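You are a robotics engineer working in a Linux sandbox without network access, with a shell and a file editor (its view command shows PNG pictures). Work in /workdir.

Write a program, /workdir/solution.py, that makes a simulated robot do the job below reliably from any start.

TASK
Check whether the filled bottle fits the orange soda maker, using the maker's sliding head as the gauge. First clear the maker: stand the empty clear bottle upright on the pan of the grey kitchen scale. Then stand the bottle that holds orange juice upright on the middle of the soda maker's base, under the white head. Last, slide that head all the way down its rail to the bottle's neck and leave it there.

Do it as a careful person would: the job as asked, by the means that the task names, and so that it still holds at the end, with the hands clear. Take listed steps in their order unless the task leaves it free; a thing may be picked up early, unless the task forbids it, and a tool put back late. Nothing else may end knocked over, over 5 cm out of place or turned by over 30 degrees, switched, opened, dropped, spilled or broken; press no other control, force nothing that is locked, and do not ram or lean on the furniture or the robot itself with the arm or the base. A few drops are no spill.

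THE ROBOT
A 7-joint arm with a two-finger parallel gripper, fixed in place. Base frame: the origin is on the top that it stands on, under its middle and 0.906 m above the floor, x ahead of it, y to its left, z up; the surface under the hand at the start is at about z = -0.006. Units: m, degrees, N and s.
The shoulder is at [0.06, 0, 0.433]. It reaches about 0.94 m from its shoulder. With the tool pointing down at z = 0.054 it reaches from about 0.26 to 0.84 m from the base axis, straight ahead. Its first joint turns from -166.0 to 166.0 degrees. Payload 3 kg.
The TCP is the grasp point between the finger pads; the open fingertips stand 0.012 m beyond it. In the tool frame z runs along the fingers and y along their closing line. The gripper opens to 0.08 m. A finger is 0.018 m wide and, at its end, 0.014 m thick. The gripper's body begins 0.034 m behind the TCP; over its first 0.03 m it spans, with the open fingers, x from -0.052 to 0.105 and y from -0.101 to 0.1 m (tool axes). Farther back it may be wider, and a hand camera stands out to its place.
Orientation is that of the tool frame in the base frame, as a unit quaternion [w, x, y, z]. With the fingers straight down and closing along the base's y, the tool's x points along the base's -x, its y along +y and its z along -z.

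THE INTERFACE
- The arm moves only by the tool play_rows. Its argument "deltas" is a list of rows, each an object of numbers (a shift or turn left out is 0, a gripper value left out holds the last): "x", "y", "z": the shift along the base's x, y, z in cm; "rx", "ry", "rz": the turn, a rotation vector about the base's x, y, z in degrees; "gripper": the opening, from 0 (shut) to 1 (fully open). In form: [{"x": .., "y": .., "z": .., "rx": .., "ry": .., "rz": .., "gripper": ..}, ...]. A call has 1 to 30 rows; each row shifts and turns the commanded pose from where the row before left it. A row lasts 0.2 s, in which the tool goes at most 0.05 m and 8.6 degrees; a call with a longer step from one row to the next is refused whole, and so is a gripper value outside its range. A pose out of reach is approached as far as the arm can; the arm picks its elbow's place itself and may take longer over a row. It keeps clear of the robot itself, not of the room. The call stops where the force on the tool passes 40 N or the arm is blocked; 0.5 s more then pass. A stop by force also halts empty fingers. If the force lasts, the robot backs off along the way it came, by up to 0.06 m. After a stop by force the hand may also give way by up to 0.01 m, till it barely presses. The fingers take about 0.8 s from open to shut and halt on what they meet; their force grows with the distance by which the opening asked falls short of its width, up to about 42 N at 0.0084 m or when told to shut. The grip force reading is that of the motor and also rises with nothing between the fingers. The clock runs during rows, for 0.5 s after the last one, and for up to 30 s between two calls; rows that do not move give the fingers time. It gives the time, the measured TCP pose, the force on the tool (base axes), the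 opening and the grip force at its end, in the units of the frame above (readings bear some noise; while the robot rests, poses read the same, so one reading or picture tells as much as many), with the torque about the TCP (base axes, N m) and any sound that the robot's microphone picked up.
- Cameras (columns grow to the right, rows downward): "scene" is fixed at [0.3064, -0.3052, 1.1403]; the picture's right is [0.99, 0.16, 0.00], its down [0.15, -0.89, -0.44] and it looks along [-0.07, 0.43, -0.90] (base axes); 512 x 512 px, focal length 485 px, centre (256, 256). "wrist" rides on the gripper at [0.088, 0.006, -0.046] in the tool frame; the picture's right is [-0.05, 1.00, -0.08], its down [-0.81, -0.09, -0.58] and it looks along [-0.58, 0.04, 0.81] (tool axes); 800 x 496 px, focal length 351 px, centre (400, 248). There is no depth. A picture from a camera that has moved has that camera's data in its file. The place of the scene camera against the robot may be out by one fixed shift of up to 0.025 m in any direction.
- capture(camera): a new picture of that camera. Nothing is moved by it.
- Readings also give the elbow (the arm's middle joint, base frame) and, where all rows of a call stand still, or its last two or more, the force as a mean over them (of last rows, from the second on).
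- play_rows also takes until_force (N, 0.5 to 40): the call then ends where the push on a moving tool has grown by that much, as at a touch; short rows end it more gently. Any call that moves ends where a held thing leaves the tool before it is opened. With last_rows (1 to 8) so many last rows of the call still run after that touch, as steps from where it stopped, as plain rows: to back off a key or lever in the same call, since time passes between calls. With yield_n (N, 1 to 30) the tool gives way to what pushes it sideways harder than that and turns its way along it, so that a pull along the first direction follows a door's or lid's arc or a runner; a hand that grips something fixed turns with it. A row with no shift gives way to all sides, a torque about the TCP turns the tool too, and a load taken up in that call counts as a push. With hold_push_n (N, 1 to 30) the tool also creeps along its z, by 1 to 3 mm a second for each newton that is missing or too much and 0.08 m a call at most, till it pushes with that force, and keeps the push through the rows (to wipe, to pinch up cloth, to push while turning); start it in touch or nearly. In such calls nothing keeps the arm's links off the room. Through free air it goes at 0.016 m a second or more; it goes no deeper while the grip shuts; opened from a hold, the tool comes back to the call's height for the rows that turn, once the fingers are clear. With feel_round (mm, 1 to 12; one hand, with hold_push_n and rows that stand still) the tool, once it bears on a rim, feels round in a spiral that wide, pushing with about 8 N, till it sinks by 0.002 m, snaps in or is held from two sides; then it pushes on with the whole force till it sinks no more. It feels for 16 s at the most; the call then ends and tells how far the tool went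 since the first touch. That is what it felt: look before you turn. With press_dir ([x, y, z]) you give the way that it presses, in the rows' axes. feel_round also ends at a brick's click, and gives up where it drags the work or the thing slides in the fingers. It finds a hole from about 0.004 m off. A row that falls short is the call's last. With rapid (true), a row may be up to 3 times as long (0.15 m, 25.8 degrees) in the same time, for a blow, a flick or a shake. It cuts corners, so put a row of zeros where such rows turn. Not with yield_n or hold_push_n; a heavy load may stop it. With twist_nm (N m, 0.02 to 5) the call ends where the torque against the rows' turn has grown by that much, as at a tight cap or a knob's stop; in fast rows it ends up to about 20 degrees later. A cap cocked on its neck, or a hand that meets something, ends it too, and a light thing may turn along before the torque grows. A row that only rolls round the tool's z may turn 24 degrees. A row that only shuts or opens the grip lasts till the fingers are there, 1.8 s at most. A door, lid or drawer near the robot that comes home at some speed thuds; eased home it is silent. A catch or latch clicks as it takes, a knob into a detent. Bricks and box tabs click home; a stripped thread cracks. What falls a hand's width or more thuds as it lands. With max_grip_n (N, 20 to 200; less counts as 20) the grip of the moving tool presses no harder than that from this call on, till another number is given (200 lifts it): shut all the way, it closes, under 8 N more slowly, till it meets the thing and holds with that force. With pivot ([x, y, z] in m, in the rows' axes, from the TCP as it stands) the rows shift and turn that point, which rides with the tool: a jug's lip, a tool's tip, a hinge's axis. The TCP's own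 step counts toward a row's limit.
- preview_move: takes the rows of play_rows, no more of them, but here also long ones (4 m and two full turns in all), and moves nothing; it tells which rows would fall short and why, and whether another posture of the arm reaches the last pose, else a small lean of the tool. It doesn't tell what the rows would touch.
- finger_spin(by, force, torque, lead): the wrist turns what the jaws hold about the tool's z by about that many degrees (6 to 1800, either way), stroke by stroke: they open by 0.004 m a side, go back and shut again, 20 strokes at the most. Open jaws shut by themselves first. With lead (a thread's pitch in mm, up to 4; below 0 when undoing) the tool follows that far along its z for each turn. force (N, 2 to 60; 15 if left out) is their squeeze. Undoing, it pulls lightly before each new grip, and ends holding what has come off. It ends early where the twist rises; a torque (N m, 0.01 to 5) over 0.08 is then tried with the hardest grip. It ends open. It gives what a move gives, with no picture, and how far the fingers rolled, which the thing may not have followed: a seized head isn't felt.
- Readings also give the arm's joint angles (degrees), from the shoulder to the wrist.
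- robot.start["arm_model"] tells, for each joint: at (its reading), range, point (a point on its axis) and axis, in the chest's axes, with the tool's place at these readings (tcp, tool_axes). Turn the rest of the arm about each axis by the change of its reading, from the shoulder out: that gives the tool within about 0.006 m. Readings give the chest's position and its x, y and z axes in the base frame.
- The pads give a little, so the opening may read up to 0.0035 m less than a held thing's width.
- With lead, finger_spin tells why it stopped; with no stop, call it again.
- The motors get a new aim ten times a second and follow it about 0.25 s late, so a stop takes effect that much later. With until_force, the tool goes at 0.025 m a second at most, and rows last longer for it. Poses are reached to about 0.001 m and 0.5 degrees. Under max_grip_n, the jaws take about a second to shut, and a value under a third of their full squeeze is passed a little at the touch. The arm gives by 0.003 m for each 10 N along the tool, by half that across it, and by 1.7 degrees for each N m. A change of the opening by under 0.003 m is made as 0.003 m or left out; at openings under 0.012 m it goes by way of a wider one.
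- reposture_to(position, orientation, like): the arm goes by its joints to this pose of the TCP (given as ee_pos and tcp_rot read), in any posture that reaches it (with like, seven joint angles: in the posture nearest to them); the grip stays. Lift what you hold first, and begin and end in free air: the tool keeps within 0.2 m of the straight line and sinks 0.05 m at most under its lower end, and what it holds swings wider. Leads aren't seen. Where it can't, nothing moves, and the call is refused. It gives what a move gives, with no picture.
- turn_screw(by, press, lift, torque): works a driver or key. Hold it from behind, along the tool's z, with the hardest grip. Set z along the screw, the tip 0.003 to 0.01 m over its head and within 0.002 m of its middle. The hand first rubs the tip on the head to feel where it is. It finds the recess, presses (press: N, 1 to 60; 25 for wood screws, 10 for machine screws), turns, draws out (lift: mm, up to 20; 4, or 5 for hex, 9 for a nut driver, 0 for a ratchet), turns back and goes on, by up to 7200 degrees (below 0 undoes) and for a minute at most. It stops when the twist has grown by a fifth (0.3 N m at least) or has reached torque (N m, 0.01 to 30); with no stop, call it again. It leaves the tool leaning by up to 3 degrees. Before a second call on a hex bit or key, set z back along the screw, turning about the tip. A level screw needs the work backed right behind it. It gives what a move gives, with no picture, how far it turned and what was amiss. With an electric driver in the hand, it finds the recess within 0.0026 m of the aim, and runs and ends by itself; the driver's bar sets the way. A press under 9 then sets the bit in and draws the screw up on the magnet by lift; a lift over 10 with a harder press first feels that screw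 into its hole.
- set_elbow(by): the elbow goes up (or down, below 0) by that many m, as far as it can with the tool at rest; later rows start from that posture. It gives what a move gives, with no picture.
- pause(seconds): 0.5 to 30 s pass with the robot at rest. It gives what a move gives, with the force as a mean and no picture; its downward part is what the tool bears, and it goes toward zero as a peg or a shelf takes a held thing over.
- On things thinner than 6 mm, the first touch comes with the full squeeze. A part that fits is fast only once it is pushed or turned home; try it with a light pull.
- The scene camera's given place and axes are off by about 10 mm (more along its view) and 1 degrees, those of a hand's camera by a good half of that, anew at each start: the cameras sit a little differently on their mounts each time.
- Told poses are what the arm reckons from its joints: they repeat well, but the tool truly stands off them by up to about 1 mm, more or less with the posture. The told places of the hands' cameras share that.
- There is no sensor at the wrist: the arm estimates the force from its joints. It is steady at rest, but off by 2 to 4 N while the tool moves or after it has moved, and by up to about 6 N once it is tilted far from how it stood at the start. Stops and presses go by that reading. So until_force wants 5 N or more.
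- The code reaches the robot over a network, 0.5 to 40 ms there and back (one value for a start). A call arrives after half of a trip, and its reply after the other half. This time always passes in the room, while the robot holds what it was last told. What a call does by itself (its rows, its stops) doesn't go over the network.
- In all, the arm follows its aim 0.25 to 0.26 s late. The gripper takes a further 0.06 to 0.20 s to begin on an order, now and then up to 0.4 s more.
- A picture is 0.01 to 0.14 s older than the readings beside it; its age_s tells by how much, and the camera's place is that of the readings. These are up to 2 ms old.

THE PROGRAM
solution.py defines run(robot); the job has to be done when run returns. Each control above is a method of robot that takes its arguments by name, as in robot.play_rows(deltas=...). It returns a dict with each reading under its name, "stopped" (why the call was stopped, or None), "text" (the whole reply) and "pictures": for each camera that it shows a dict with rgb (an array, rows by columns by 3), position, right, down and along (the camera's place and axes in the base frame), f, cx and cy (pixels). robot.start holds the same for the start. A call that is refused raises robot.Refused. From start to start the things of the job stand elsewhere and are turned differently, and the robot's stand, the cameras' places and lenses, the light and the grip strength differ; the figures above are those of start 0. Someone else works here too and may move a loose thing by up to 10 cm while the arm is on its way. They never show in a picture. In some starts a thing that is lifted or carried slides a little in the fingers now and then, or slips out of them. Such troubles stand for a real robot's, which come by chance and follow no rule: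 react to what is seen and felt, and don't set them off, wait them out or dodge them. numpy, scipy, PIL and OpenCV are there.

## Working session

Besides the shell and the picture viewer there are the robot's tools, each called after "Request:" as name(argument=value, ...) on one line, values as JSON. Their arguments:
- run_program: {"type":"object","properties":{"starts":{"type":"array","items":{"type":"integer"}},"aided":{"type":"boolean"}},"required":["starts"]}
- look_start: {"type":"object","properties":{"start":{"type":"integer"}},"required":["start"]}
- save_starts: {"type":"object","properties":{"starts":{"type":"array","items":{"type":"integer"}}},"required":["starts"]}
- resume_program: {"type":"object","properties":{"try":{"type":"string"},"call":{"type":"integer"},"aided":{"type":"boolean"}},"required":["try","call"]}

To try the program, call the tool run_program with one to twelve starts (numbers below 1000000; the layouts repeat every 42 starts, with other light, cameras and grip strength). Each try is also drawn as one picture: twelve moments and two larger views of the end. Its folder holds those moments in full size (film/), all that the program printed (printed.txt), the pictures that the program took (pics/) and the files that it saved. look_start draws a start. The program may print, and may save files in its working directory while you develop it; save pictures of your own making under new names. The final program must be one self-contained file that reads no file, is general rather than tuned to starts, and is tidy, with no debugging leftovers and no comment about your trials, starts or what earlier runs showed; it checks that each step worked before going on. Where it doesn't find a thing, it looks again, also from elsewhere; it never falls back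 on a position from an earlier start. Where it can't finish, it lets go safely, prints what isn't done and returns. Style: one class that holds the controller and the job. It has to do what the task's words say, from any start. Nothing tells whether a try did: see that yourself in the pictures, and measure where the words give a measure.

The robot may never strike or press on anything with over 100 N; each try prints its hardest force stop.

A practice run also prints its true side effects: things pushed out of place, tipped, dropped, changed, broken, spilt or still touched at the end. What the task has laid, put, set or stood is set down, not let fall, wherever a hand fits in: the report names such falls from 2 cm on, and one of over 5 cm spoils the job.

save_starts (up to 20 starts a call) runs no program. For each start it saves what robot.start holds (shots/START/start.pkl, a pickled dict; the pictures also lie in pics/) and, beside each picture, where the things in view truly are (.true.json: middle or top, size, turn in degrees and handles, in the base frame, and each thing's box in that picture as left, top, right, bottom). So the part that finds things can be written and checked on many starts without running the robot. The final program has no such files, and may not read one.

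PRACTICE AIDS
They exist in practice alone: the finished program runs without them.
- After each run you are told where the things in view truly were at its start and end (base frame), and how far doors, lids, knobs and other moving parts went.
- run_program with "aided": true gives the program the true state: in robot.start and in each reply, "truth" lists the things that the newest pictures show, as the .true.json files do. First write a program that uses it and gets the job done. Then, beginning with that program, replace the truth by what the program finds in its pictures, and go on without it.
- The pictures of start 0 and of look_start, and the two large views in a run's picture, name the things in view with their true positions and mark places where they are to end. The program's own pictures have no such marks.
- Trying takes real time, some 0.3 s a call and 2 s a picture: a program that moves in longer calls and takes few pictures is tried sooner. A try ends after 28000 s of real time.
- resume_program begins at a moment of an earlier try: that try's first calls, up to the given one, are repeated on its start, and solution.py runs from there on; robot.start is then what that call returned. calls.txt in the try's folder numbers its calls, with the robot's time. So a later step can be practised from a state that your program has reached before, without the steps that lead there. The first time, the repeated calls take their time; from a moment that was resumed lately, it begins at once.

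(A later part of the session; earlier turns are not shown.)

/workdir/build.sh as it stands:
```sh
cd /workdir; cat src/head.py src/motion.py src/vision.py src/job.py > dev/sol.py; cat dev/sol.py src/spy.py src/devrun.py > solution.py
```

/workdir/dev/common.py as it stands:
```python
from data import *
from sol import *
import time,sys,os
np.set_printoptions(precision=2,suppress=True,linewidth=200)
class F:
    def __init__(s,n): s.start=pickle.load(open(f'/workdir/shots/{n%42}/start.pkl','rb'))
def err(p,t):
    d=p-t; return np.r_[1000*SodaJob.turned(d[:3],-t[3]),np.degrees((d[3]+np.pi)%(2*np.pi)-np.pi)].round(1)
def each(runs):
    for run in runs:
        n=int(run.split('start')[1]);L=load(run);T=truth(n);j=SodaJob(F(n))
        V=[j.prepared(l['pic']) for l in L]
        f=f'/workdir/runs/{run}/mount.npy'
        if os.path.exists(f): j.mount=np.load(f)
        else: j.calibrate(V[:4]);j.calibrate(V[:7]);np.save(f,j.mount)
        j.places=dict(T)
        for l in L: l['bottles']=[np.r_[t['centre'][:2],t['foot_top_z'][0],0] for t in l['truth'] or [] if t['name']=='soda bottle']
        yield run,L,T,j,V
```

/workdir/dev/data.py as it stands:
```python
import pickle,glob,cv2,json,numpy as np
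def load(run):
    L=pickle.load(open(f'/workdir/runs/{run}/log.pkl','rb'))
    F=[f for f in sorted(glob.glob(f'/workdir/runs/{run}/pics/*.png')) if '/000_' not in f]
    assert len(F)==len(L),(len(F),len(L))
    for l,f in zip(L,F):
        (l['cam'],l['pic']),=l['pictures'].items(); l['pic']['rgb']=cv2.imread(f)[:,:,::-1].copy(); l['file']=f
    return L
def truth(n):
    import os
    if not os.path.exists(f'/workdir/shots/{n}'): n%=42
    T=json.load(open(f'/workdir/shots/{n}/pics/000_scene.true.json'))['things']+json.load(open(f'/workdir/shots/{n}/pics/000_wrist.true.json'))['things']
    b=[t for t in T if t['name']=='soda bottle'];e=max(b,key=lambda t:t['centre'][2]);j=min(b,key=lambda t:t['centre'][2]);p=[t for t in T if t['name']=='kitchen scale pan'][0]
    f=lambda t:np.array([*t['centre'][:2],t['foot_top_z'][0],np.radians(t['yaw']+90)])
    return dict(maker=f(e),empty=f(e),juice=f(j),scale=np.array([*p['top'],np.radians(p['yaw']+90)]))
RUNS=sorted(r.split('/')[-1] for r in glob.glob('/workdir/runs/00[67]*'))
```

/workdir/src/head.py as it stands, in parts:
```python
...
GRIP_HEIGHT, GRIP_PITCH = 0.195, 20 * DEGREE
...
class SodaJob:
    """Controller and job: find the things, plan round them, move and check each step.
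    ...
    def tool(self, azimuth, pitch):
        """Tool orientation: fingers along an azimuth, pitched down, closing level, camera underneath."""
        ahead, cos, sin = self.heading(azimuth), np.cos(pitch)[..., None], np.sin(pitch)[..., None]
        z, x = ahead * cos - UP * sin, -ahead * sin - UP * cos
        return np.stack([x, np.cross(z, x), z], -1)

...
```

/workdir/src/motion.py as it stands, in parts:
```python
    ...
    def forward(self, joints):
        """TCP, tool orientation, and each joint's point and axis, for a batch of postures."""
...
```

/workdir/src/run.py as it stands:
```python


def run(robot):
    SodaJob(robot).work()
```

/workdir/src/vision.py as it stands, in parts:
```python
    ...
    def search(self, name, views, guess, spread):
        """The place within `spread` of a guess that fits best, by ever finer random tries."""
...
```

Request:
run_program(starts=[102,103,104,105,106,107,108,109,110,111,112,155])

```text
start 102: the program ran to its end; ended at 214 s after 132 calls; force stops 1, the hardest at 40 N; side effects: none; picture: runs/028_start102/film.png
truly, at the start (base frame, m): soda bottle middle [0.455, 0.377, 0.11], turned -95.0 degrees; kitchen scale pan top [0.294, -0.228, 0.009], turned -77.0 degrees; soda bottle middle [0.352, 0.164, 0.094], turned -112.0 degrees; soda maker base top [0.455, 0.377, 0.007], turned -95.0 degrees; soda maker head middle [0.477, 0.375, 0.308], slid to 0.0004 (shut 0.0, open 0.075); citrus press lever middle [0.541, 0.194, 0.303], turned to 59.9 degrees (shut -8.0, open 70.0); soda maker gas button middle [0.58, 0.366, 0.354], slid to -0.0 (shut 0.0, open 0.003); churn crank middle [0.551, -0.035, 0.196], turned to -0.0 degrees (shut 0.0, open 360.0); kitchen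 window sash middle [0.758, -0.016, 0.476], slid to -0.0 (shut 0.0, open 0.305); soda maker middle [0.51, 0.372, 0.171], turned -95.0 degrees; stand mixer speed dial middle [0.505, 0.535, 0.279], turned to 0.0 degrees (shut 0.0, open 120.0)
truly, at the end (base frame, m): soda bottle middle [0.294, -0.227, 0.112], turned 133.0 degrees; kitchen scale pan top [0.294, -0.228, 0.009], turned -77.0 degrees; soda bottle middle [0.457, 0.377, 0.11], turned -73.0 degrees; soda maker base top [0.455, 0.377, 0.007], turned -95.0 degrees; soda maker head middle [0.477, 0.375, 0.234], slid to 0.075 (shut 0.0, open 0.075); citrus press lever middle [0.541, 0.194, 0.303], turned to 59.9 degrees (shut -8.0, open 70.0); kitchen window sash middle [0.758, -0.016, 0.476], slid to -0.0 (shut 0.0, open 0.305); churn crank middle [0.551, -0.035, 0.196], turned to -0.0 degrees (shut 0.0, open 360.0); soda maker gas button middle [0.58, 0.366, 0.354], slid to -0.0 (shut 0.0, open 0.003)
truly, parts that move: soda maker head slides from 0 (shut) to 75 (open) mm: 0.4 at the start, 0.4 to 75 on the way, 75 at the end; citrus press lever turns from -8 (shut) to 70 (open) degrees: 59.9 at the start, 59.9 to 59.9 on the way, 59.9 at the end; soda maker gas button slides from 0 (shut) to 3 (open) mm: -0 at the start, -0 to -0 on the way, -0 at the end; churn crank turns from 0 (shut) to 360 (open) degrees: -0 at the start, -0 to -0 on the way, -0 at the end; kitchen window sash slides from 0 (shut) to 305 (open) mm: -0 at the start, -0 to -0 on the way, -0 at the end; stand mixer speed dial turns from 0 (shut) to 120 (open) degrees: 0 at the start, 0 to 0 on the way, 0 at the end; stand mixer head turns from 0 (shut) to 50 (open) degrees: -0 at the start, -0 to -0 on the way, -0 at the end; pepper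 mill crank turns from 0 (shut) to 360 (open) degrees: -0 at the start, -0 to -0 on the way, -0 at the end
Done: the juice bottle fits the soda maker.

start 103: the program ran to its end; ended at 255 s after 157 calls; force stops 0; side effects: none; picture: runs/028_start103/film.png
truly, at the start (base frame, m): soda bottle middle [0.504, 0.412, 0.116], turned -93.0 degrees; kitchen scale pan top [0.279, -0.201, 0.015], turned -93.0 degrees; soda bottle middle [0.362, 0.348, 0.1], turned 102.0 degrees; soda maker base top [0.504, 0.412, 0.013], turned -93.0 degrees; soda maker head middle [0.526, 0.411, 0.314], slid to 0.0004 (shut 0.0, open 0.075); stand mixer head middle [0.487, 0.634, 0.282], turned to -0.0 degrees (shut 0.0, open 50.0)
truly, at the end (base frame, m): soda bottle middle [0.279, -0.201, 0.118], turned 141.0 degrees; kitchen scale pan top [0.279, -0.201, 0.015], turned -93.0 degrees; soda bottle middle [0.504, 0.411, 0.116], turned 112.0 degrees; soda maker head middle [0.526, 0.411, 0.239], slid to 0.075 (shut 0.0, open 0.075); citrus press lever middle [0.54, 0.199, 0.309], turned to 59.9 degrees (shut -8.0, open 70.0); churn crank middle [0.508, -0.007, 0.201], turned to -0.0 degrees (shut 0.0, open 360.0); kitchen window sash middle [0.772, -0.007, 0.481], slid to -0.0 (shut 0.0, open 0.305)
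truly, parts that move: soda maker head slides from 0 (shut) to 75 (open) mm: 0.4 at the start, 0.4 to 75 on the way, 75 at the end; stand mixer head turns from 0 (shut) to 50 (open) degrees: -0 at the start, -0 to -0 on the way, -0 at the end; citrus press lever turns from -8 (shut) to 70 (open) degrees: 59.9 at the start, 59.9 to 59.9 on the way, 59.9 at the end; soda maker gas button slides from 0 (shut) to 3 (open) mm: -0 at the start, -0 to -0 on the way, -0 at the end; churn crank turns from 0 (shut) to 360 (open) degrees: -0 at the start, -0 to -0 on the way, -0 at the end; kitchen window sash slides from 0 (shut) to 305 (open) mm: -0 at the start, -0 to -0 on the way, -0 at the end; pepper mill crank turns from 0 (shut) to 360 (open) degrees: -0 at the start, -0 to -0 on the way, -0 at the end; stand mixer speed dial turns from 0 (shut) to 120 (open) degrees: 0 at the start, 0 to 0 on the way, 0 at the end
Done: the juice bottle fits the soda maker.

start 104: the program ran to its end; ended at 258 s after 159 calls; force stops 0; side effects: none; picture: runs/028_start104/film.png
truly, at the start (base frame, m): soda bottle middle [0.454, 0.581, 0.114], turned -90.0 degrees; kitchen scale pan top [0.265, 0.018, 0.013], turned -94.0 degrees; soda bottle middle [0.309, 0.466, 0.098], turned -83.0 degrees; soda maker base top [0.454, 0.581, 0.011], turned -90.0 degrees; soda maker head middle [0.475, 0.581, 0.312], slid to 0.0008 (shut 0.0, open 0.075); kitchen window sash middle [0.731, 0.191, 0.48], slid to -0.0 (shut 0.0, open 0.305); churn crank middle [0.579, 0.167, 0.2], turned to -0.0 degrees (shut 0.0, open 360.0); pepper mill crank middle [0.553, -0.001, 0.15], turned to -0.0 degrees (shut 0.0, open 360.0); citrus press lever middle [0.53, 0.394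, 0.307], turned to 59.9 degrees (shut -8.0, open 70.0)
truly, at the end (base frame, m): soda bottle middle [0.266, 0.018, 0.116], turned 151.0 degrees; soda bottle middle [0.454, 0.58, 0.114], turned -81.0 degrees; soda maker base top [0.454, 0.581, 0.011], turned -90.0 degrees; soda maker head middle [0.475, 0.581, 0.238], slid to 0.075 (shut 0.0, open 0.075); kitchen window sash middle [0.731, 0.191, 0.48], slid to -0.0 (shut 0.0, open 0.305); churn crank middle [0.579, 0.167, 0.2], turned to -0.0 degrees (shut 0.0, open 360.0); pepper mill crank middle [0.553, -0.001, 0.15], turned to -0.0 degrees (shut 0.0, open 360.0)
truly, parts that move: soda maker head slides from 0 (shut) to 75 (open) mm: 0.8 at the start, 0.8 to 75 on the way, 75 at the end; kitchen window sash slides from 0 (shut) to 305 (open) mm: -0 at the start, -0 to -0 on the way, -0 at the end; churn crank turns from 0 (shut) to 360 (open) degrees: -0 at the start, -0 to -0 on the way, -0 at the end; pepper mill crank turns from 0 (shut) to 360 (open) degrees: -0 at the start, -0 to -0 on the way, -0 at the end; citrus press lever turns from -8 (shut) to 70 (open) degrees: 59.9 at the start, 59.9 to 59.9 on the way, 59.9 at the end; jar sealer door turns from 0 (shut) to 110 (open) degrees: 0 at the start, 0 to 0 on the way, 0 at the end; soda maker gas button slides from 0 (shut) to 3 (open) mm: -0 at the start, -0 to -0 on the way, -0 at the end; stand mixer speed dial turns from 0 (shut) to 120 (open) degrees: 0 at the start, 0 to 0 on the way, 0 at the end
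Done: the juice bottle fits the soda maker.

start 105: the program ran to its end; ended at 213 s after 131 calls; force stops 0; side effects: none; picture: runs/028_start105/film.png
truly, at the start (base frame, m): soda bottle middle [0.496, 0.543, 0.116], turned -83.0 degrees; kitchen scale pan top [0.29, -0.021, 0.015], turned -76.0 degrees; soda bottle middle [0.399, 0.37, 0.1], turned 176.0 degrees; soda maker head middle [0.517, 0.546, 0.314], slid to 0.0004 (shut 0.0, open 0.075); kitchen window sash middle [0.768, 0.139, 0.481], slid to -0.0 (shut 0.0, open 0.305); citrus press lever middle [0.568, 0.366, 0.309], turned to 59.9 degrees (shut -8.0, open 70.0); churn crank middle [0.549, 0.16, 0.201], turned to -0.0 degrees (shut 0.0, open 360.0)
truly, at the end (base frame, m): soda bottle middle [0.288, -0.021, 0.118], turned 156.0 degrees; kitchen scale pan top [0.29, -0.021, 0.015], turned -76.0 degrees; soda bottle middle [0.494, 0.543, 0.116], turned -168.0 degrees; soda maker base top [0.496, 0.543, 0.013], turned -83.0 degrees; soda maker head middle [0.517, 0.546, 0.239], slid to 0.075 (shut 0.0, open 0.075); kitchen window sash middle [0.768, 0.139, 0.481], slid to -0.0 (shut 0.0, open 0.305); churn crank middle [0.549, 0.16, 0.201], turned to -0.0 degrees (shut 0.0, open 360.0); pepper mill crank middle [0.585, -0.049, 0.151], turned to -0.0 degrees (shut 0.0, open 360.0)
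truly, parts that move: soda maker head slides from 0 (shut) to 75 (open) mm: 0.4 at the start, 0.4 to 75 on the way, 75 at the end; kitchen window sash slides from 0 (shut) to 305 (open) mm: -0 at the start, -0 to -0 on the way, -0 at the end; citrus press lever turns from -8 (shut) to 70 (open) degrees: 59.9 at the start, 59.9 to 59.9 on the way, 59.9 at the end; churn crank turns from 0 (shut) to 360 (open) degrees: -0 at the start, -0 to -0 on the way, -0 at the end; soda maker gas button slides from 0 (shut) to 3 (open) mm: -0 at the start, -0 to -0 on the way, -0 at the end; pepper mill crank turns from 0 (shut) to 360 (open) degrees: -0 at the start, -0 to -0 on the way, -0 at the end; jar sealer door turns from 0 (shut) to 110 (open) degrees: 0 at the start, 0 to 0 on the way, 0 at the end; stand mixer speed dial turns from 0 (shut) to 120 (open) degrees: 0 at the start, 0 to 0 on the way, 0 at the end
Done: the juice bottle fits the soda maker.

start 106: the program ran to its end; ended at 256 s after 159 calls; force stops 0; side effects: none; picture: runs/028_start106/film.png
truly, at the start (base frame, m): soda bottle middle [0.475, 0.307, 0.116], turned -92.0 degrees; kitchen scale pan top [0.286, -0.295, 0.015], turned -86.0 degrees; soda bottle middle [0.354, 0.229, 0.1], turned 89.0 degrees; soda maker base top [0.475, 0.307, 0.013], turned -92.0 degrees; soda maker head middle [0.496, 0.306, 0.314], slid to 0.0004 (shut 0.0, open 0.075); citrus press lever middle [0.521, 0.096, 0.309], turned to 59.9 degrees (shut -8.0, open 70.0); soda maker gas button middle [0.599, 0.303, 0.359], slid to -0.0 (shut 0.0, open 0.003); kitchen window sash middle [0.77, -0.092, 0.481], slid to -0.0 (shut 0.0, open 0.305); stand mixer speed dial middle [0.527,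 0.463, 0.285], turned to 0.0 degrees (shut 0.0, open 120.0)
truly, at the end (base frame, m): soda bottle middle [0.287, -0.294, 0.118], turned 164.0 degrees; soda bottle middle [0.471, 0.304, 0.116], turned 111.0 degrees; soda maker head middle [0.496, 0.306, 0.239], slid to 0.075 (shut 0.0, open 0.075); citrus press lever middle [0.521, 0.096, 0.309], turned to 59.9 degrees (shut -8.0, open 70.0); kitchen window sash middle [0.77, -0.092, 0.481], slid to -0.0 (shut 0.0, open 0.305); soda maker gas button middle [0.599, 0.303, 0.359], slid to -0.0 (shut 0.0, open 0.003); churn crank middle [0.608, -0.125, 0.201], turned to -0.0 degrees (shut 0.0, open 360.0)
truly, parts that move: soda maker head slides from 0 (shut) to 75 (open) mm: 0.4 at the start, 0.4 to 75 on the way, 75 at the end; citrus press lever turns from -8 (shut) to 70 (open) degrees: 59.9 at the start, 59.9 to 59.9 on the way, 59.9 at the end; soda maker gas button slides from 0 (shut) to 3 (open) mm: -0 at the start, -0 to -0 on the way, -0 at the end; kitchen window sash slides from 0 (shut) to 305 (open) mm: -0 at the start, -0 to -0 on the way, -0 at the end; stand mixer speed dial turns from 0 (shut) to 120 (open) degrees: 0 at the start, 0 to 0 on the way, 0 at the end; stand mixer head turns from 0 (shut) to 50 (open) degrees: -0 at the start, -0 to -0 on the way, -0 at the end; churn crank turns from 0 (shut) to 360 (open) degrees: -0 at the start, -0 to -0 on the way, -0 at the end; pepper mill crank turns from 0 (shut) to 360 (open) degrees: -0 at the start, -0 to -0 on the way, -0 at the end
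Done: the juice bottle fits the soda maker.

start 107: the program ran to its end; ended at 303 s after 184 calls; force stops 0; side effects: none; picture: runs/028_start107/film.png
truly, at the start (base frame, m): soda bottle middle [0.514, 0.349, 0.113], turned -80.0 degrees; kitchen scale pan top [0.29, -0.192, 0.012], turned -97.0 degrees; soda bottle middle [0.385, 0.319, 0.097], turned 99.0 degrees; soda maker base top [0.514, 0.349, 0.01], turned -80.0 degrees; soda maker head middle [0.535, 0.353, 0.311], slid to 0.0004 (shut 0.0, open 0.075); stand mixer head middle [0.515, 0.599, 0.279], turned to -0.0 degrees (shut 0.0, open 50.0)
truly, at the end (base frame, m): soda bottle middle [0.29, -0.192, 0.115], turned 155.0 degrees; soda bottle middle [0.512, 0.351, 0.113], turned 107.0 degrees; soda maker head middle [0.535, 0.353, 0.236], slid to 0.075 (shut 0.0, open 0.075); citrus press lever middle [0.585, 0.182, 0.306], turned to 59.9 degrees (shut -8.0, open 70.0); kitchen window sash middle [0.776, -0.052, 0.478], slid to -0.0 (shut 0.0, open 0.305); churn crank middle [0.579, -0.033, 0.198], turned to -0.0 degrees (shut 0.0, open 360.0)
truly, parts that move: soda maker head slides from 0 (shut) to 75 (open) mm: 0.4 at the start, 0.4 to 75 on the way, 75 at the end; stand mixer head turns from 0 (shut) to 50 (open) degrees: -0 at the start, -0 to -0 on the way, -0 at the end; soda maker gas button slides from 0 (shut) to 3 (open) mm: -0 at the start, -0 to -0 on the way, -0 at the end; citrus press lever turns from -8 (shut) to 70 (open) degrees: 59.9 at the start, 59.9 to 59.9 on the way, 59.9 at the end; churn crank turns from 0 (shut) to 360 (open) degrees: -0 at the start, -0 to -0 on the way, -0 at the end; kitchen window sash slides from 0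 (shut) to 305 (open) mm: -0 at the start, -0 to -0 on the way, -0 at the end; pepper mill crank turns from 0 (shut) to 360 (open) degrees: -0 at the start, -0 to -0 on the way, -0 at the end; stand mixer speed dial turns from 0 (shut) to 120 (open) degrees: 0 at the start, 0 to 0 on the way, 0 at the end
Done: the juice bottle fits the soda maker.

start 108: the program ran to its end; ended at 258 s after 163 calls; force stops 0; side effects: none; picture: runs/028_start108/film.png
truly, at the start (base frame, m): soda bottle middle [0.519, 0.329, 0.111], turned -94.0 degrees; kitchen scale pan top [0.221, -0.241, 0.01], turned -97.0 degrees; soda bottle middle [0.355, 0.355, 0.095], turned -170.0 degrees; soda maker base top [0.519, 0.329, 0.008], turned -94.0 degrees; soda maker head middle [0.541, 0.328, 0.31], slid to 0.0004 (shut 0.0, open 0.075); citrus press lever middle [0.546, 0.108, 0.305], turned to 59.9 degrees (shut -8.0, open 70.0); soda maker gas button middle [0.644, 0.321, 0.355], slid to -0.0 (shut 0.0, open 0.003); stand mixer speed dial middle [0.606, 0.47, 0.28], turned to 0.0 degrees (shut 0.0, open 120.0); churn crank middle [0.488, -0.115, 0.197], turned to -0.0 degrees (shut 0.0, open 360.0); kitchen window sash middle [0.737, -0.122, 0.477], slid to -0.0 (shut 0.0, open 0.305); soda maker middle [0.574, 0.326, 0.172], turned -94.0 degrees
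truly, at the end (base frame, m): soda bottle middle [0.221, -0.24, 0.113], turned 123.0 degrees; soda bottle middle [0.519, 0.328, 0.111], turned -173.0 degrees; soda maker head middle [0.541, 0.328, 0.235], slid to 0.075 (shut 0.0, open 0.075); citrus press lever middle [0.546, 0.108, 0.305], turned to 59.9 degrees (shut -8.0, open 70.0); kitchen window sash middle [0.737, -0.122, 0.477], slid to -0.0 (shut 0.0, open 0.305); churn crank middle [0.488, -0.115, 0.197], turned to -0.0 degrees (shut 0.0, open 360.0); soda maker gas button middle [0.644, 0.321, 0.355], slid to -0.0 (shut 0.0, open 0.003)
truly, parts that move: soda maker head slides from 0 (shut) to 75 (open) mm: 0.4 at the start, 0.4 to 75 on the way, 75 at the end; citrus press lever turns from -8 (shut) to 70 (open) degrees: 59.9 at the start, 59.9 to 59.9 on the way, 59.9 at the end; soda maker gas button slides from 0 (shut) to 3 (open) mm: -0 at the start, -0 to -0 on the way, -0 at the end; stand mixer speed dial turns from 0 (shut) to 120 (open) degrees: 0 at the start, 0 to 0 on the way, 0 at the end; churn crank turns from 0 (shut) to 360 (open) degrees: -0 at the start, -0 to -0 on the way, -0 at the end; kitchen window sash slides from 0 (shut) to 305 (open) mm: -0 at the start, -0 to -0 on the way, -0 at the end; pepper mill crank turns from 0 (shut) to 360 (open) degrees: -0 at the start, -0 to -0 on the way, -0 at the end; stand mixer head turns from 0 (shut) to 50 (open) degrees: -0 at the start, -0 to -0 on the way, -0 at the end
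Done: the juice bottle fits the soda maker.

start 109: the program ran to its end; ended at 210 s after 131 calls; force stops 0; side effects: none; picture: runs/028_start109/film.png
truly, at the start (base frame, m): soda bottle middle [0.385, 0.413, 0.117], turned -82.0 degrees; kitchen scale pan top [0.306, -0.154, 0.016], turned -77.0 degrees; soda bottle middle [0.372, 0.243, 0.101], turned -48.0 degrees; soda maker base top [0.385, 0.413, 0.014], turned -82.0 degrees; soda maker head middle [0.406, 0.416, 0.315], slid to 0.0008 (shut 0.0, open 0.075)
truly, at the end (base frame, m): soda bottle middle [0.316, -0.144, 0.119], turned 120.0 degrees; kitchen scale pan top [0.306, -0.154, 0.016], turned -77.0 degrees; soda bottle middle [0.385, 0.413, 0.117], turned -22.0 degrees; soda maker base top [0.385, 0.413, 0.014], turned -82.0 degrees; soda maker head middle [0.406, 0.416, 0.241], slid to 0.075 (shut 0.0, open 0.075); kitchen window sash middle [0.768, 0.031, 0.482], slid to -0.0 (shut 0.0, open 0.305); citrus press lever middle [0.546, 0.241, 0.31], turned to 59.9 degrees (shut -8.0, open 70.0); churn crank middle [0.574, 0.015, 0.203], turned to -0.0 degrees (shut 0.0, open 360.0)
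truly, parts that move: soda maker head slides from 0 (shut) to 75 (open) mm: 0.8 at the start, 0.8 to 75 on the way, 75 at the end; soda maker gas button slides from 0 (shut) to 3 (open) mm: -0 at the start, -0 to -0 on the way, -0 at the end; citrus press lever turns from -8 (shut) to 70 (open) degrees: 59.9 at the start, 59.9 to 59.9 on the way, 59.9 at the end; kitchen window sash slides from 0 (shut) to 305 (open) mm: -0 at the start, -0 to -0 on the way, -0 at the end; churn crank turns from 0 (shut) to 360 (open) degrees: -0 at the start, -0 to -0 on the way, -0 at the end; pepper mill crank turns from 0 (shut) to 360 (open) degrees: -0 at the start, -0 to -0 on the way, -0 at the end; stand mixer head turns from 0 (shut) to 50 (open) degrees: -0 at the start, -0 to -0 on the way, -0 at the end; stand mixer speed dial turns from 0 (shut) to 120 (open) degrees: 0 at the start, 0 to 0 on the way, 0 at the end
Done: the juice bottle fits the soda maker.

start 110: the program ran to its end; ended at 303 s after 188 calls; force stops 0; side effects: none; picture: runs/028_start110/film.png
truly, at the start (base frame, m): soda bottle middle [0.537, 0.313, 0.115], turned -91.0 degrees; kitchen scale pan top [0.248, -0.231, 0.014], turned -101.0 degrees; soda bottle middle [0.381, 0.334, 0.099], turned -115.0 degrees; soda maker base top [0.537, 0.313, 0.012], turned -91.0 degrees; soda maker head middle [0.558, 0.313, 0.313], slid to 0.0004 (shut 0.0, open 0.075); kitchen window sash middle [0.748, -0.137, 0.48], slid to -0.0 (shut 0.0, open 0.305); citrus press lever middle [0.567, 0.131, 0.308], turned to 59.9 degrees (shut -8.0, open 70.0); churn crank middle [0.548, -0.095, 0.2], turned to -0.0 degrees (shut 0.0, open 360.0)
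truly, at the end (base frame, m): soda bottle middle [0.249, -0.231, 0.117], turned 139.0 degrees; kitchen scale pan top [0.248, -0.231, 0.014], turned -101.0 degrees; soda bottle middle [0.536, 0.314, 0.115], turned -128.0 degrees; soda maker head middle [0.558, 0.313, 0.238], slid to 0.075 (shut 0.0, open 0.075); citrus press lever middle [0.567, 0.131, 0.308], turned to 59.9 degrees (shut -8.0, open 70.0); kitchen window sash middle [0.748, -0.137, 0.48], slid to -0.0 (shut 0.0, open 0.305); churn crank middle [0.548, -0.095, 0.2], turned to -0.0 degrees (shut 0.0, open 360.0); soda maker gas button middle [0.662, 0.311, 0.358], slid to -0.0 (shut 0.0, open 0.003)
truly, parts that move: soda maker head slides from 0 (shut) to 75 (open) mm: 0.4 at the start, 0.4 to 75 on the way, 75 at the end; kitchen window sash slides from 0 (shut) to 305 (open) mm: -0 at the start, -0 to -0 on the way, -0 at the end; citrus press lever turns from -8 (shut) to 70 (open) degrees: 59.9 at the start, 59.9 to 59.9 on the way, 59.9 at the end; churn crank turns from 0 (shut) to 360 (open) degrees: -0 at the start, -0 to -0 on the way, -0 at the end; soda maker gas button slides from 0 (shut) to 3 (open) mm: -0 at the start, -0 to -0 on the way, -0 at the end; stand mixer speed dial turns from 0 (shut) to 120 (open) degrees: 0 at the start, 0 to 0 on the way, 0 at the end; pepper mill crank turns from 0 (shut) to 360 (open) degrees: -0 at the start, -0 to -0 on the way, -0 at the end; stand mixer head turns from 0 (shut) to 50 (open) degrees: -0 at the start, -0 to -0 on the way, -0 at the end
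Done: the juice bottle fits the soda maker.

start 111: the program ran to its end; ended at 214 s after 131 calls; force stops 0; side effects: none; picture: runs/028_start111/film.png
truly, at the start (base frame, m): soda bottle middle [0.537, 0.314, 0.109], turned -88.0 degrees; soda bottle middle [0.413, 0.168, 0.093], turned 15.0 degrees; soda maker base top [0.537, 0.314, 0.006], turned -88.0 degrees; soda maker head middle [0.559, 0.314, 0.308], slid to 0.0004 (shut 0.0, open 0.075); citrus press lever middle [0.596, 0.121, 0.303], turned to 59.9 degrees (shut -8.0, open 70.0); kitchen window sash middle [0.768, -0.118, 0.475], slid to -0.0 (shut 0.0, open 0.305); churn crank middle [0.584, -0.078, 0.195], turned to -0.0 degrees (shut 0.0, open 360.0); soda maker gas button middle [0.662, 0.318, 0.353], slid to -0.0 (shut 0.0, open 0.003)
truly, at the end (base frame, m): soda bottle middle [0.262, -0.243, 0.111], turned 140.0 degrees; soda bottle middle [0.537, 0.314, 0.109], turned 55.0 degrees; soda maker head middle [0.559, 0.314, 0.233], slid to 0.075 (shut 0.0, open 0.075); citrus press lever middle [0.596, 0.121, 0.303], turned to 59.9 degrees (shut -8.0, open 70.0); kitchen window sash middle [0.768, -0.118, 0.475], slid to -0.0 (shut 0.0, open 0.305); churn crank middle [0.584, -0.078, 0.195], turned to -0.0 degrees (shut 0.0, open 360.0); soda maker gas button middle [0.662, 0.318, 0.353], slid to -0.0 (shut 0.0, open 0.003)
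truly, parts that move: soda maker head slides from 0 (shut) to 75 (open) mm: 0.4 at the start, 0.4 to 75 on the way, 75 at the end; citrus press lever turns from -8 (shut) to 70 (open) degrees: 59.9 at the start, 59.9 to 59.9 on the way, 59.9 at the end; kitchen window sash slides from 0 (shut) to 305 (open) mm: -0 at the start, -0 to -0 on the way, -0 at the end; churn crank turns from 0 (shut) to 360 (open) degrees: -0 at the start, -0 to -0 on the way, -0 at the end; soda maker gas button slides from 0 (shut) to 3 (open) mm: -0 at the start, -0 to -0 on the way, -0 at the end; stand mixer speed dial turns from 0 (shut) to 120 (open) degrees: 0 at the start, 0 to 0 on the way, 0 at the end; pepper mill crank turns from 0 (shut) to 360 (open) degrees: -0 at the start, -0 to -0 on the way, -0 at the end; stand mixer head turns from 0 (shut) to 50 (open) degrees: -0 at the start, -0 to -0 on the way, -0 at the end
Done: the juice bottle fits the soda maker.

start 112: the program ran to its end; ended at 253 s after 157 calls; force stops 0; side effects: none; picture: runs/028_start112/film.png
truly, at the start (base frame, m): soda bottle middle [0.486, 0.361, 0.117], turned -88.0 degrees; kitchen scale pan top [0.228, -0.23, 0.016], turned -90.0 degrees; soda bottle middle [0.312, 0.321, 0.101], turned -119.0 degrees; soda maker base top [0.486, 0.361, 0.014], turned -88.0 degrees; soda maker head middle [0.508, 0.361, 0.315], slid to 0.0004 (shut 0.0, open 0.075); citrus press lever middle [0.549, 0.165, 0.31], turned to 59.9 degrees (shut -8.0, open 70.0); soda maker gas button middle [0.611, 0.365, 0.36], slid to -0.0 (shut 0.0, open 0.003); stand mixer speed dial middle [0.559, 0.507, 0.286], turned to 0.0 degrees (shut 0.0, open 120.0); churn crank middle [0.474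, -0.028, 0.202], turned to -0.0 degrees (shut 0.0, open 360.0); soda maker middle [0.541, 0.362, 0.178], turned -88.0 degrees; kitchen window sash middle [0.735, -0.073, 0.482], slid to -0.0 (shut 0.0, open 0.305); stand mixer head middle [0.488, 0.583, 0.283], turned to -0.0 degrees (shut 0.0, open 50.0)
truly, at the end (base frame, m): soda bottle middle [0.228, -0.228, 0.119], turned 133.0 degrees; kitchen scale pan top [0.228, -0.23, 0.016], turned -90.0 degrees; soda bottle middle [0.483, 0.361, 0.117], turned -106.0 degrees; soda maker head middle [0.508, 0.361, 0.24], slid to 0.075 (shut 0.0, open 0.075); citrus press lever middle [0.549, 0.165, 0.31], turned to 59.9 degrees (shut -8.0, open 70.0); kitchen window sash middle [0.735, -0.073, 0.482], slid to -0.0 (shut 0.0, open 0.305); churn crank middle [0.474, -0.028, 0.202], turned to -0.0 degrees (shut 0.0, open 360.0); soda maker gas button middle [0.611, 0.365, 0.36], slid to -0.0 (shut 0.0, open 0.003)
truly, parts that move: soda maker head slides from 0 (shut) to 75 (open) mm: 0.4 at the start, 0.4 to 75 on the way, 75 at the end; citrus press lever turns from -8 (shut) to 70 (open) degrees: 59.9 at the start, 59.9 to 59.9 on the way, 59.9 at the end; soda maker gas button slides from 0 (shut) to 3 (open) mm: -0 at the start, -0 to -0 on the way, -0 at the end; stand mixer speed dial turns from 0 (shut) to 120 (open) degrees: 0 at the start, 0 to 0 on the way, 0 at the end; churn crank turns from 0 (shut) to 360 (open) degrees: -0 at the start, -0 to -0 on the way, -0 at the end; kitchen window sash slides from 0 (shut) to 305 (open) mm: -0 at the start, -0 to -0 on the way, -0 at the end; stand mixer head turns from 0 (shut) to 50 (open) degrees: -0 at the start, -0 to -0 on the way, -0 at the end; pepper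 mill crank turns from 0 (shut) to 360 (open) degrees: -0 at the start, -0 to -0 on the way, -0 at the end
Done: the juice bottle fits the soda maker.

start 155: the program ran to its end; ended at 267 s after 166 calls; force stops 0; side effects: none; picture: runs/028_start155/film.png
truly, at the start (base frame, m): soda bottle middle [0.436, 0.444, 0.112], turned -76.0 degrees; kitchen scale pan top [0.306, -0.136, 0.011], turned -92.0 degrees; soda bottle middle [0.285, 0.454, 0.096], turned -74.0 degrees; soda maker head middle [0.457, 0.449, 0.31], slid to 0.0004 (shut 0.0, open 0.075); citrus press lever middle [0.523, 0.269, 0.305], turned to 59.9 degrees (shut -8.0, open 70.0); soda maker gas button middle [0.558, 0.474, 0.355], slid to -0.0 (shut 0.0, open 0.003)
truly, at the end (base frame, m): soda bottle middle [0.309, -0.118, 0.114], turned 151.0 degrees; kitchen scale pan top [0.306, -0.136, 0.011], turned -92.0 degrees; soda bottle middle [0.438, 0.444, 0.112], turned -101.0 degrees; soda maker base top [0.436, 0.444, 0.009], turned -76.0 degrees; soda maker head middle [0.457, 0.449, 0.235], slid to 0.075 (shut 0.0, open 0.075); kitchen window sash middle [0.758, 0.07, 0.477], slid to -0.0 (shut 0.0, open 0.305); citrus press lever middle [0.523, 0.269, 0.305], turned to 59.9 degrees (shut -8.0, open 70.0); churn crank middle [0.556, 0.072, 0.197], turned to -0.0 degrees (shut 0.0, open 360.0)
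truly, parts that move: soda maker head slides from 0 (shut) to 75 (open) mm: 0.4 at the start, 0.4 to 75 on the way, 75 at the end; citrus press lever turns from -8 (shut) to 70 (open) degrees: 59.9 at the start, 59.9 to 59.9 on the way, 59.9 at the end; soda maker gas button slides from 0 (shut) to 3 (open) mm: -0 at the start, -0 to -0 on the way, -0 at the end; kitchen window sash slides from 0 (shut) to 305 (open) mm: -0 at the start, -0 to -0 on the way, -0 at the end; churn crank turns from 0 (shut) to 360 (open) degrees: -0 at the start, -0 to -0 on the way, -0 at the end; pepper mill crank turns from 0 (shut) to 360 (open) degrees: -0 at the start, -0 to -0 on the way, -0 at the end; stand mixer speed dial turns from 0 (shut) to 120 (open) degrees: 0 at the start, 0 to 0 on the way, 0 at the end; stand mixer head turns from 0 (shut) to 50 (open) degrees: -0 at the start, -0 to -0 on the way, -0 at the end
Done: the juice bottle fits the soda maker.
```

```bash
cd /workdir; cp solution.py dev/final_028.py; sh build.sh; cat runs/028_start102/calls.txt | tail -28 | tr '\n' ';'; awk '/SLIDE empty/&&!a{a=NR} a&&NR<a+42' runs/021_start69/trace.txt | grep -v "pause\|STANCES" | cut -c1-150
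```

```text
104 167.2 s pause;105 167.2 s capture;106 169.7 s reposture_to;107 171.5 s reposture_to;108 172.6 s pause;109 172.6 s capture;110 175.2 s reposture_to;111 176.4 s pause;112 176.4 s capture;113 178.1 s reposture_to;114 179.3 s pause;115 179.3 s capture;116 181.6 s reposture_to;117 183.5 s play_rows;118 188.4 s play_rows;119 192.4 s play_rows;120 197.7 s play_rows;121 199.6 s play_rows;122 201.1 s reposture_to;123 202.2 s pause;124 202.2 s capture;125 203.9 s reposture_to;126 206.1 s reposture_to;127 208.2 s reposture_to;128 209.3 s pause;129 209.4 s capture;130 211.6 s reposture_to;131 213.7 s reposture_to;   SLIDE empty [ 0. -1.] true abs [1.] clutter [0.034]
   repost 0 75.1 [0.4237, 0.3102, 0.2247] F [0.4, -2.0, -1.9] g 0.0434 29.3 [67, 14, -12, 150, -122, 58, -193] 
   repost 0 76.1 [0.4235, 0.3105, 0.2818] F [1.6, -0.3, -2.2] g 0.0434 29.0 [66, 3, -12, 152, -119, 55, -202] 
      TRUTH bottle [0.422 0.31  0.189] tilt 0
   repost 0 77.1 [0.4241, 0.31, 0.3385] F [0.8, -1.0, -1.9] g 0.0434 29.3 [64, -7, -12, 154, -116, 52, -207] 
      TRUTH bottle [0.422 0.318 0.246] tilt 5
   REFUSED reposture_to it found no way there; nothing moved [0.304 0.225 0.347] [  90.   -6.  -18.  150.  -54.   92. -207.]
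   repost 0 79.2 [0.3931, 0.2784, 0.3497] F [0.5, -0.5, -1.2] g 0.0434 28.7 [68, -6, -6, 152, -85, 71, -207] 
      TRUTH bottle [0.399 0.292 0.258] tilt 9
   repost 0 80.7 [0.3038, 0.2246, 0.3469] F [0.1, -0.6, -1.1] g 0.0434 28.5 [86, -6, -14, 150, -54, 91, -207] 
      TRUTH bottle [0.305 0.227 0.254] tilt 2
   repost 0 82.3 [0.2205, 0.1283, 0.4553] F [-1.4, -0.5, -1.4] g 0.0434 28.4 [65, -17, -9, 141, -17, 124, -192] 
      TRUTH bottle [0.221 0.129 0.363] tilt 0
   repost 0 84.0 [0.2563, 0.0043, 0.4159] F [-0.5, -1.2, 0.1] g 0.0434 28.3 [28, -16, -6, 147, -18, 117, -192] 
      TRUTH bottle [0.257 0.004 0.323] tilt 1
   repost 0 85.8 [0.2077, -0.1113, 0.3778] F [1.0, 0.0, -3.5] g 0.0431 27.8 [-10, -15, -2, 153, -20, 110, -194] 
      TRUTH bottle [ 0.211 -0.11   0.285] tilt 2
   repost 0 87.7 [0.2591, -0.2499, 0.338] F [-0.3, -0.4, -1.4] g 0.0431 26.8 [-17, -17, -1, 165, -68, 80, -207] 
      TRUTH bottle [ 0.268 -0.248  0.245] tilt 6
   repost 0 88.4 [0.259, -0.25, 0.338] F [-0.3, -0.1, -0.9] g 0.0431 27.4 [-17, -17, -1, 165, -68, 80, -207] 
   repost 0 89.5 [0.2585, -0.2499, 0.2825] F [-1.4, -0.5, -1.9] g 0.0431 27.5 [-18, -5, -2, 163, -71, 76, -202] 
      TRUTH bottle [ 0.261 -0.244  0.189] tilt 4
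   repost 0 90.5 [0.2588, -0.2502, 0.2265] F [-2.1, -0.5, -1.9] g 0.0431 27.4 [-18, 8, -2, 160, -74, 73, -193] 
      TRUTH bottle [ 0.261 -0.244  0.133] tilt 4
   play_r 25 93.2 [0.2594, -0.2503, 0.2093] F [-0.9, -0.8, 0.4] g 0.0431 27.8 [-18, 12, -2, 159, -75, 72, -190] stopped in row 11: the force on the to
      TRUTH bottle [ 0.262 -0.244  0.116] tilt 4
   play_r 3 94.5 [0.259, -0.2501, 0.2093] F [-1.3, -0.9, 0.1] g 0.0479 0.1 [-18, 12, -2, 159, -75, 72, -190] 
      TRUTH bottle [ 0.264 -0.238  0.114] tilt 1
   play_r 3 96.0 [0.259, -0.25, 0.2093] F [-1.3, -1.0, -0.2] g 0.0801 0.0 [-18, 12, -2, 159, -75, 72, -190] 
   play_r 18 100.1 [0.304, -0.178, 0.2404] F [-0.7, -1.5, -0.4] g 0.0801 0.1 [-10, 8, 6, 156, -59, 79, -195] 
   repost 0 103.0 [0.3029, -0.1783, 0.2402] F [-1.3, -0.5, -0.5] g 0.0801 0.1 [-8, 7, 3, 156, -59, 78, -105] 
   repost 0 105.8 [0.303, -0.1783, 0.24] F [-1.7, -0.2, -0.6] g 0.0801 0.1 [-5, 8, 0, 156, -59, 78, -15] 
   capture 13 wrist clear_maker/peek
   SEARCH empty 1 0.012 [ 0.2646 -0.2378  0.0115  0.    ] [0.42 0.  ] err [ 0.6 -0.8  0.5]
   repost 0 109.1 [0.2657, -0.2356, 0.2746] F [0.3, 0.6, -1.3] g 0.0801 0.1 [-30, -11, -4, 158, -36, 62, -66] 
   repost 0 111.0 [0.2139, -0.3392, 0.3723] F [-0.4, -0.3, -0.2] g 0.0801 0.1 [-64, -30, 2, 159, -10, 45, -119] 
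   capture 14 wrist clear_maker/inspect_scale/look_at
   SEARCH scale 1 0.012 [ 0.258  -0.2503  0.0115 -0.325 ] [0.75 0.92] err [ 1.  -0.3  0.5]
   SEARCH empty 1 0.012 [ 0.2654 -0.2368  0.0115  0.    ] [0.55 0.  ] err [1.4 0.2 0.5]
```

Request:
run_program(starts=[102,109,155], aided=true)

```text
start 102: the program ran to its end; ended at 220 s after 133 calls; force stops 0; side effects: none; picture: runs/029_start102/film.png
truly, at the start (base frame, m): soda bottle middle [0.455, 0.377, 0.11], turned -95.0 degrees; kitchen scale pan top [0.294, -0.228, 0.009], turned -77.0 degrees; soda bottle middle [0.352, 0.164, 0.094], turned -112.0 degrees; soda maker base top [0.455, 0.377, 0.007], turned -95.0 degrees; soda maker head middle [0.477, 0.375, 0.308], slid to 0.0004 (shut 0.0, open 0.075); citrus press lever middle [0.541, 0.194, 0.303], turned to 59.9 degrees (shut -8.0, open 70.0); soda maker gas button middle [0.58, 0.366, 0.354], slid to -0.0 (shut 0.0, open 0.003); churn crank middle [0.551, -0.035, 0.196], turned to -0.0 degrees (shut 0.0, open 360.0); kitchen window sash middle [0.758, -0.016, 0.476], slid to -0.0 (shut 0.0, open 0.305); soda maker middle [0.51, 0.372, 0.171], turned -95.0 degrees; stand mixer speed dial middle [0.505, 0.535, 0.279], turned to 0.0 degrees (shut 0.0, open 120.0)
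truly, at the end (base frame, m): soda bottle middle [0.292, -0.225, 0.112], turned 133.0 degrees; kitchen scale pan top [0.294, -0.228, 0.009], turned -77.0 degrees; soda bottle middle [0.453, 0.376, 0.11], turned -73.0 degrees; soda maker base top [0.455, 0.377, 0.007], turned -95.0 degrees; soda maker head middle [0.477, 0.375, 0.234], slid to 0.075 (shut 0.0, open 0.075); citrus press lever middle [0.541, 0.194, 0.303], turned to 59.9 degrees (shut -8.0, open 70.0); kitchen window sash middle [0.758, -0.016, 0.476], slid to -0.0 (shut 0.0, open 0.305); churn crank middle [0.551, -0.035, 0.196], turned to -0.0 degrees (shut 0.0, open 360.0); soda maker gas button middle [0.58, 0.366, 0.354], slid to -0.0 (shut 0.0, open 0.003)
truly, parts that move: soda maker head slides from 0 (shut) to 75 (open) mm: 0.4 at the start, 0.4 to 75 on the way, 75 at the end; citrus press lever turns from -8 (shut) to 70 (open) degrees: 59.9 at the start, 59.9 to 59.9 on the way, 59.9 at the end; soda maker gas button slides from 0 (shut) to 3 (open) mm: -0 at the start, -0 to -0 on the way, -0 at the end; churn crank turns from 0 (shut) to 360 (open) degrees: -0 at the start, -0 to -0 on the way, -0 at the end; kitchen window sash slides from 0 (shut) to 305 (open) mm: -0 at the start, -0 to -0 on the way, -0 at the end; stand mixer speed dial turns from 0 (shut) to 120 (open) degrees: 0 at the start, 0 to 0 on the way, 0 at the end; stand mixer head turns from 0 (shut) to 50 (open) degrees: -0 at the start, -0 to -0 on the way, -0 at the end; pepper mill crank turns from 0 (shut) to 360 (open) degrees: -0 at the start, -0 to -0 on the way, -0 at the end
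 Done: the juice bottle fits the soda maker.

start 109: the program ran to its end; ended at 210 s after 129 calls; force stops 0; side effects: none; picture: runs/029_start109/film.png
truly, at the start (base frame, m): soda bottle middle [0.385, 0.413, 0.117], turned -82.0 degrees; kitchen scale pan top [0.306, -0.154, 0.016], turned -77.0 degrees; soda bottle middle [0.372, 0.243, 0.101], turned -48.0 degrees; soda maker base top [0.385, 0.413, 0.014], turned -82.0 degrees; soda maker head middle [0.406, 0.416, 0.315], slid to 0.0008 (shut 0.0, open 0.075)
truly, at the end (base frame, m): soda bottle middle [0.308, -0.155, 0.119], turned 126.0 degrees; kitchen scale pan top [0.306, -0.154, 0.016], turned -77.0 degrees; soda bottle middle [0.385, 0.413, 0.117], turned -18.0 degrees; soda maker base top [0.385, 0.413, 0.014], turned -82.0 degrees; soda maker head middle [0.406, 0.416, 0.241], slid to 0.075 (shut 0.0, open 0.075); kitchen window sash middle [0.768, 0.031, 0.482], slid to -0.0 (shut 0.0, open 0.305); citrus press lever middle [0.546, 0.241, 0.31], turned to 59.9 degrees (shut -8.0, open 70.0); churn crank middle [0.574, 0.015, 0.203], turned to -0.0 degrees (shut 0.0, open 360.0)
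truly, parts that move: soda maker head slides from 0 (shut) to 75 (open) mm: 0.8 at the start, 0.8 to 75 on the way, 75 at the end; soda maker gas button slides from 0 (shut) to 3 (open) mm: -0 at the start, -0 to -0 on the way, -0 at the end; citrus press lever turns from -8 (shut) to 70 (open) degrees: 59.9 at the start, 59.9 to 59.9 on the way, 59.9 at the end; kitchen window sash slides from 0 (shut) to 305 (open) mm: -0 at the start, -0 to -0 on the way, -0 at the end; churn crank turns from 0 (shut) to 360 (open) degrees: -0 at the start, -0 to -0 on the way, -0 at the end; pepper mill crank turns from 0 (shut) to 360 (open) degrees: -0 at the start, -0 to -0 on the way, -0 at the end; stand mixer head turns from 0 (shut) to 50 (open) degrees: -0 at the start, -0 to -0 on the way, -0 at the end; stand mixer speed dial turns from 0 (shut) to 120 (open) degrees: 0 at the start, 0 to 0 on the way, 0 at the end
 Done: the juice bottle fits the soda maker.

start 155: the program ran to its end; ended at 259 s after 159 calls; force stops 0; side effects: none; picture: runs/029_start155/film.png
truly, at the start (base frame, m): soda bottle middle [0.436, 0.444, 0.112], turned -76.0 degrees; kitchen scale pan top [0.306, -0.136, 0.011], turned -92.0 degrees; soda bottle middle [0.285, 0.454, 0.096], turned -74.0 degrees; soda maker head middle [0.457, 0.449, 0.31], slid to 0.0004 (shut 0.0, open 0.075); citrus press lever middle [0.523, 0.269, 0.305], turned to 59.9 degrees (shut -8.0, open 70.0); soda maker gas button middle [0.558, 0.474, 0.355], slid to -0.0 (shut 0.0, open 0.003)
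truly, at the end (base frame, m): soda bottle middle [0.306, -0.136, 0.114], turned 159.0 degrees; kitchen scale pan top [0.306, -0.136, 0.011], turned -92.0 degrees; soda bottle middle [0.436, 0.446, 0.112], turned -102.0 degrees; soda maker base top [0.436, 0.444, 0.009], turned -76.0 degrees; soda maker head middle [0.457, 0.449, 0.235], slid to 0.075 (shut 0.0, open 0.075); kitchen window sash middle [0.758, 0.07, 0.477], slid to -0.0 (shut 0.0, open 0.305); citrus press lever middle [0.523, 0.269, 0.305], turned to 59.9 degrees (shut -8.0, open 70.0); churn crank middle [0.556, 0.072, 0.197], turned to -0.0 degrees (shut 0.0, open 360.0); pepper mill crank middle [0.594, -0.135, 0.147], turned to -0.0 degrees (shut 0.0, open 360.0)
truly, parts that move: soda maker head slides from 0 (shut) to 75 (open) mm: 0.4 at the start, 0.4 to 75 on the way, 75 at the end; citrus press lever turns from -8 (shut) to 70 (open) degrees: 59.9 at the start, 59.9 to 59.9 on the way, 59.9 at the end; soda maker gas button slides from 0 (shut) to 3 (open) mm: -0 at the start, -0 to -0 on the way, -0 at the end; kitchen window sash slides from 0 (shut) to 305 (open) mm: -0 at the start, -0 to -0 on the way, -0 at the end; churn crank turns from 0 (shut) to 360 (open) degrees: -0 at the start, -0 to -0 on the way, -0 at the end; pepper mill crank turns from 0 (shut) to 360 (open) degrees: -0 at the start, -0 to -0 on the way, -0 at the end; stand mixer speed dial turns from 0 (shut) to 120 (open) degrees: 0 at the start, 0 to 0 on the way, 0 at the end; stand mixer head turns from 0 (shut) to 50 (open) degrees: -0 at the start, -0 to -0 on the way, -0 at the end
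 Done: the juice bottle fits the soda maker.
```

```bash
cd /workdir/dev; cat > tl.py <<'EOF'
from common import *
import re,glob,ast
j=SodaJob(F(0))
for f in sorted(glob.glob('/workdir/runs/0[12]*/trace.txt')):
    if f<'/workdir/runs/013': continue
    prev=None;cur=None;rel0=None;last=None
    for l in open(f):
        w=l.split()
        if w and w[0] in('repost','play_r'):
            A=[ast.literal_eval(x) for x in re.findall(r'\[[^\]]*\]',l)[:3]]; g=float(l.split(' g ')[1].split()[0])
            prev,cur=cur,(float(w[2]),np.array(A[0]),np.radians(A[2]),g,w[0])
            if not .04<g<.046: rel0=None
        elif w[:2]==['TRUTH','bottle'] and cur and .04<cur[3]<.046:
            c=np.array(re.search(r'\[(.*)\]',l)[1].split(),float)
            if np.linalg.norm(c-cur[1])>.13: continue
            R=j.forward(cur[2][None])[1][0]@j.tool(0,GRIP_PITCH).T; rel=(c-cur[1])@R
            if rel0 is not None and np.linalg.norm((rel-rel0)[:2])>.0042:
                Q=np.linspace(prev[2],cur[2],20);t,Rs,_,_=j.forward(Q);foot=t-(Rs@j.tool(0,GRIP_PITCH)[2])*.195
                print(f.split('/')[-2],cur[4],'d',(1e3*(rel-rel0)).round(),'dt',round(cur[0]-prev[0],1),prev[1].round(2),cur[1].round(2),'footz',foot[:,2].min().round(3),'rad',np.hypot(foot[:,0]-.06,foot[:,1]).min().round(3),'tilt',np.degrees(np.arccos((Rs@j.tool(0,GRIP_PITCH)[2])[:,2].min())).round())
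            rel0=rel
EOF
python tl.py
```

```text
019_start59 repost d [-6.  2. -7.] dt 2.2 [ 0.24 -0.15  0.34] [ 0.1  -0.18  0.36] footz 0.148 rad 0.187 tilt 1.0
```

```bash
cd /workdir; sh build.sh; cat dev/sol.py src/run.py > solution.py; diff solution.py dev/final_028.py && echo same; wc solution.py; ls runs | tail -20
```

```text
same
  920  5795 50098 solution.py
027_start95
027_start96
027_start97
027_start98
027_start99
028_start102
028_start103
028_start104
028_start105
028_start106
028_start107
028_start108
028_start109
028_start110
028_start111
028_start112
028_start155
029_start102
029_start109
029_start155
```

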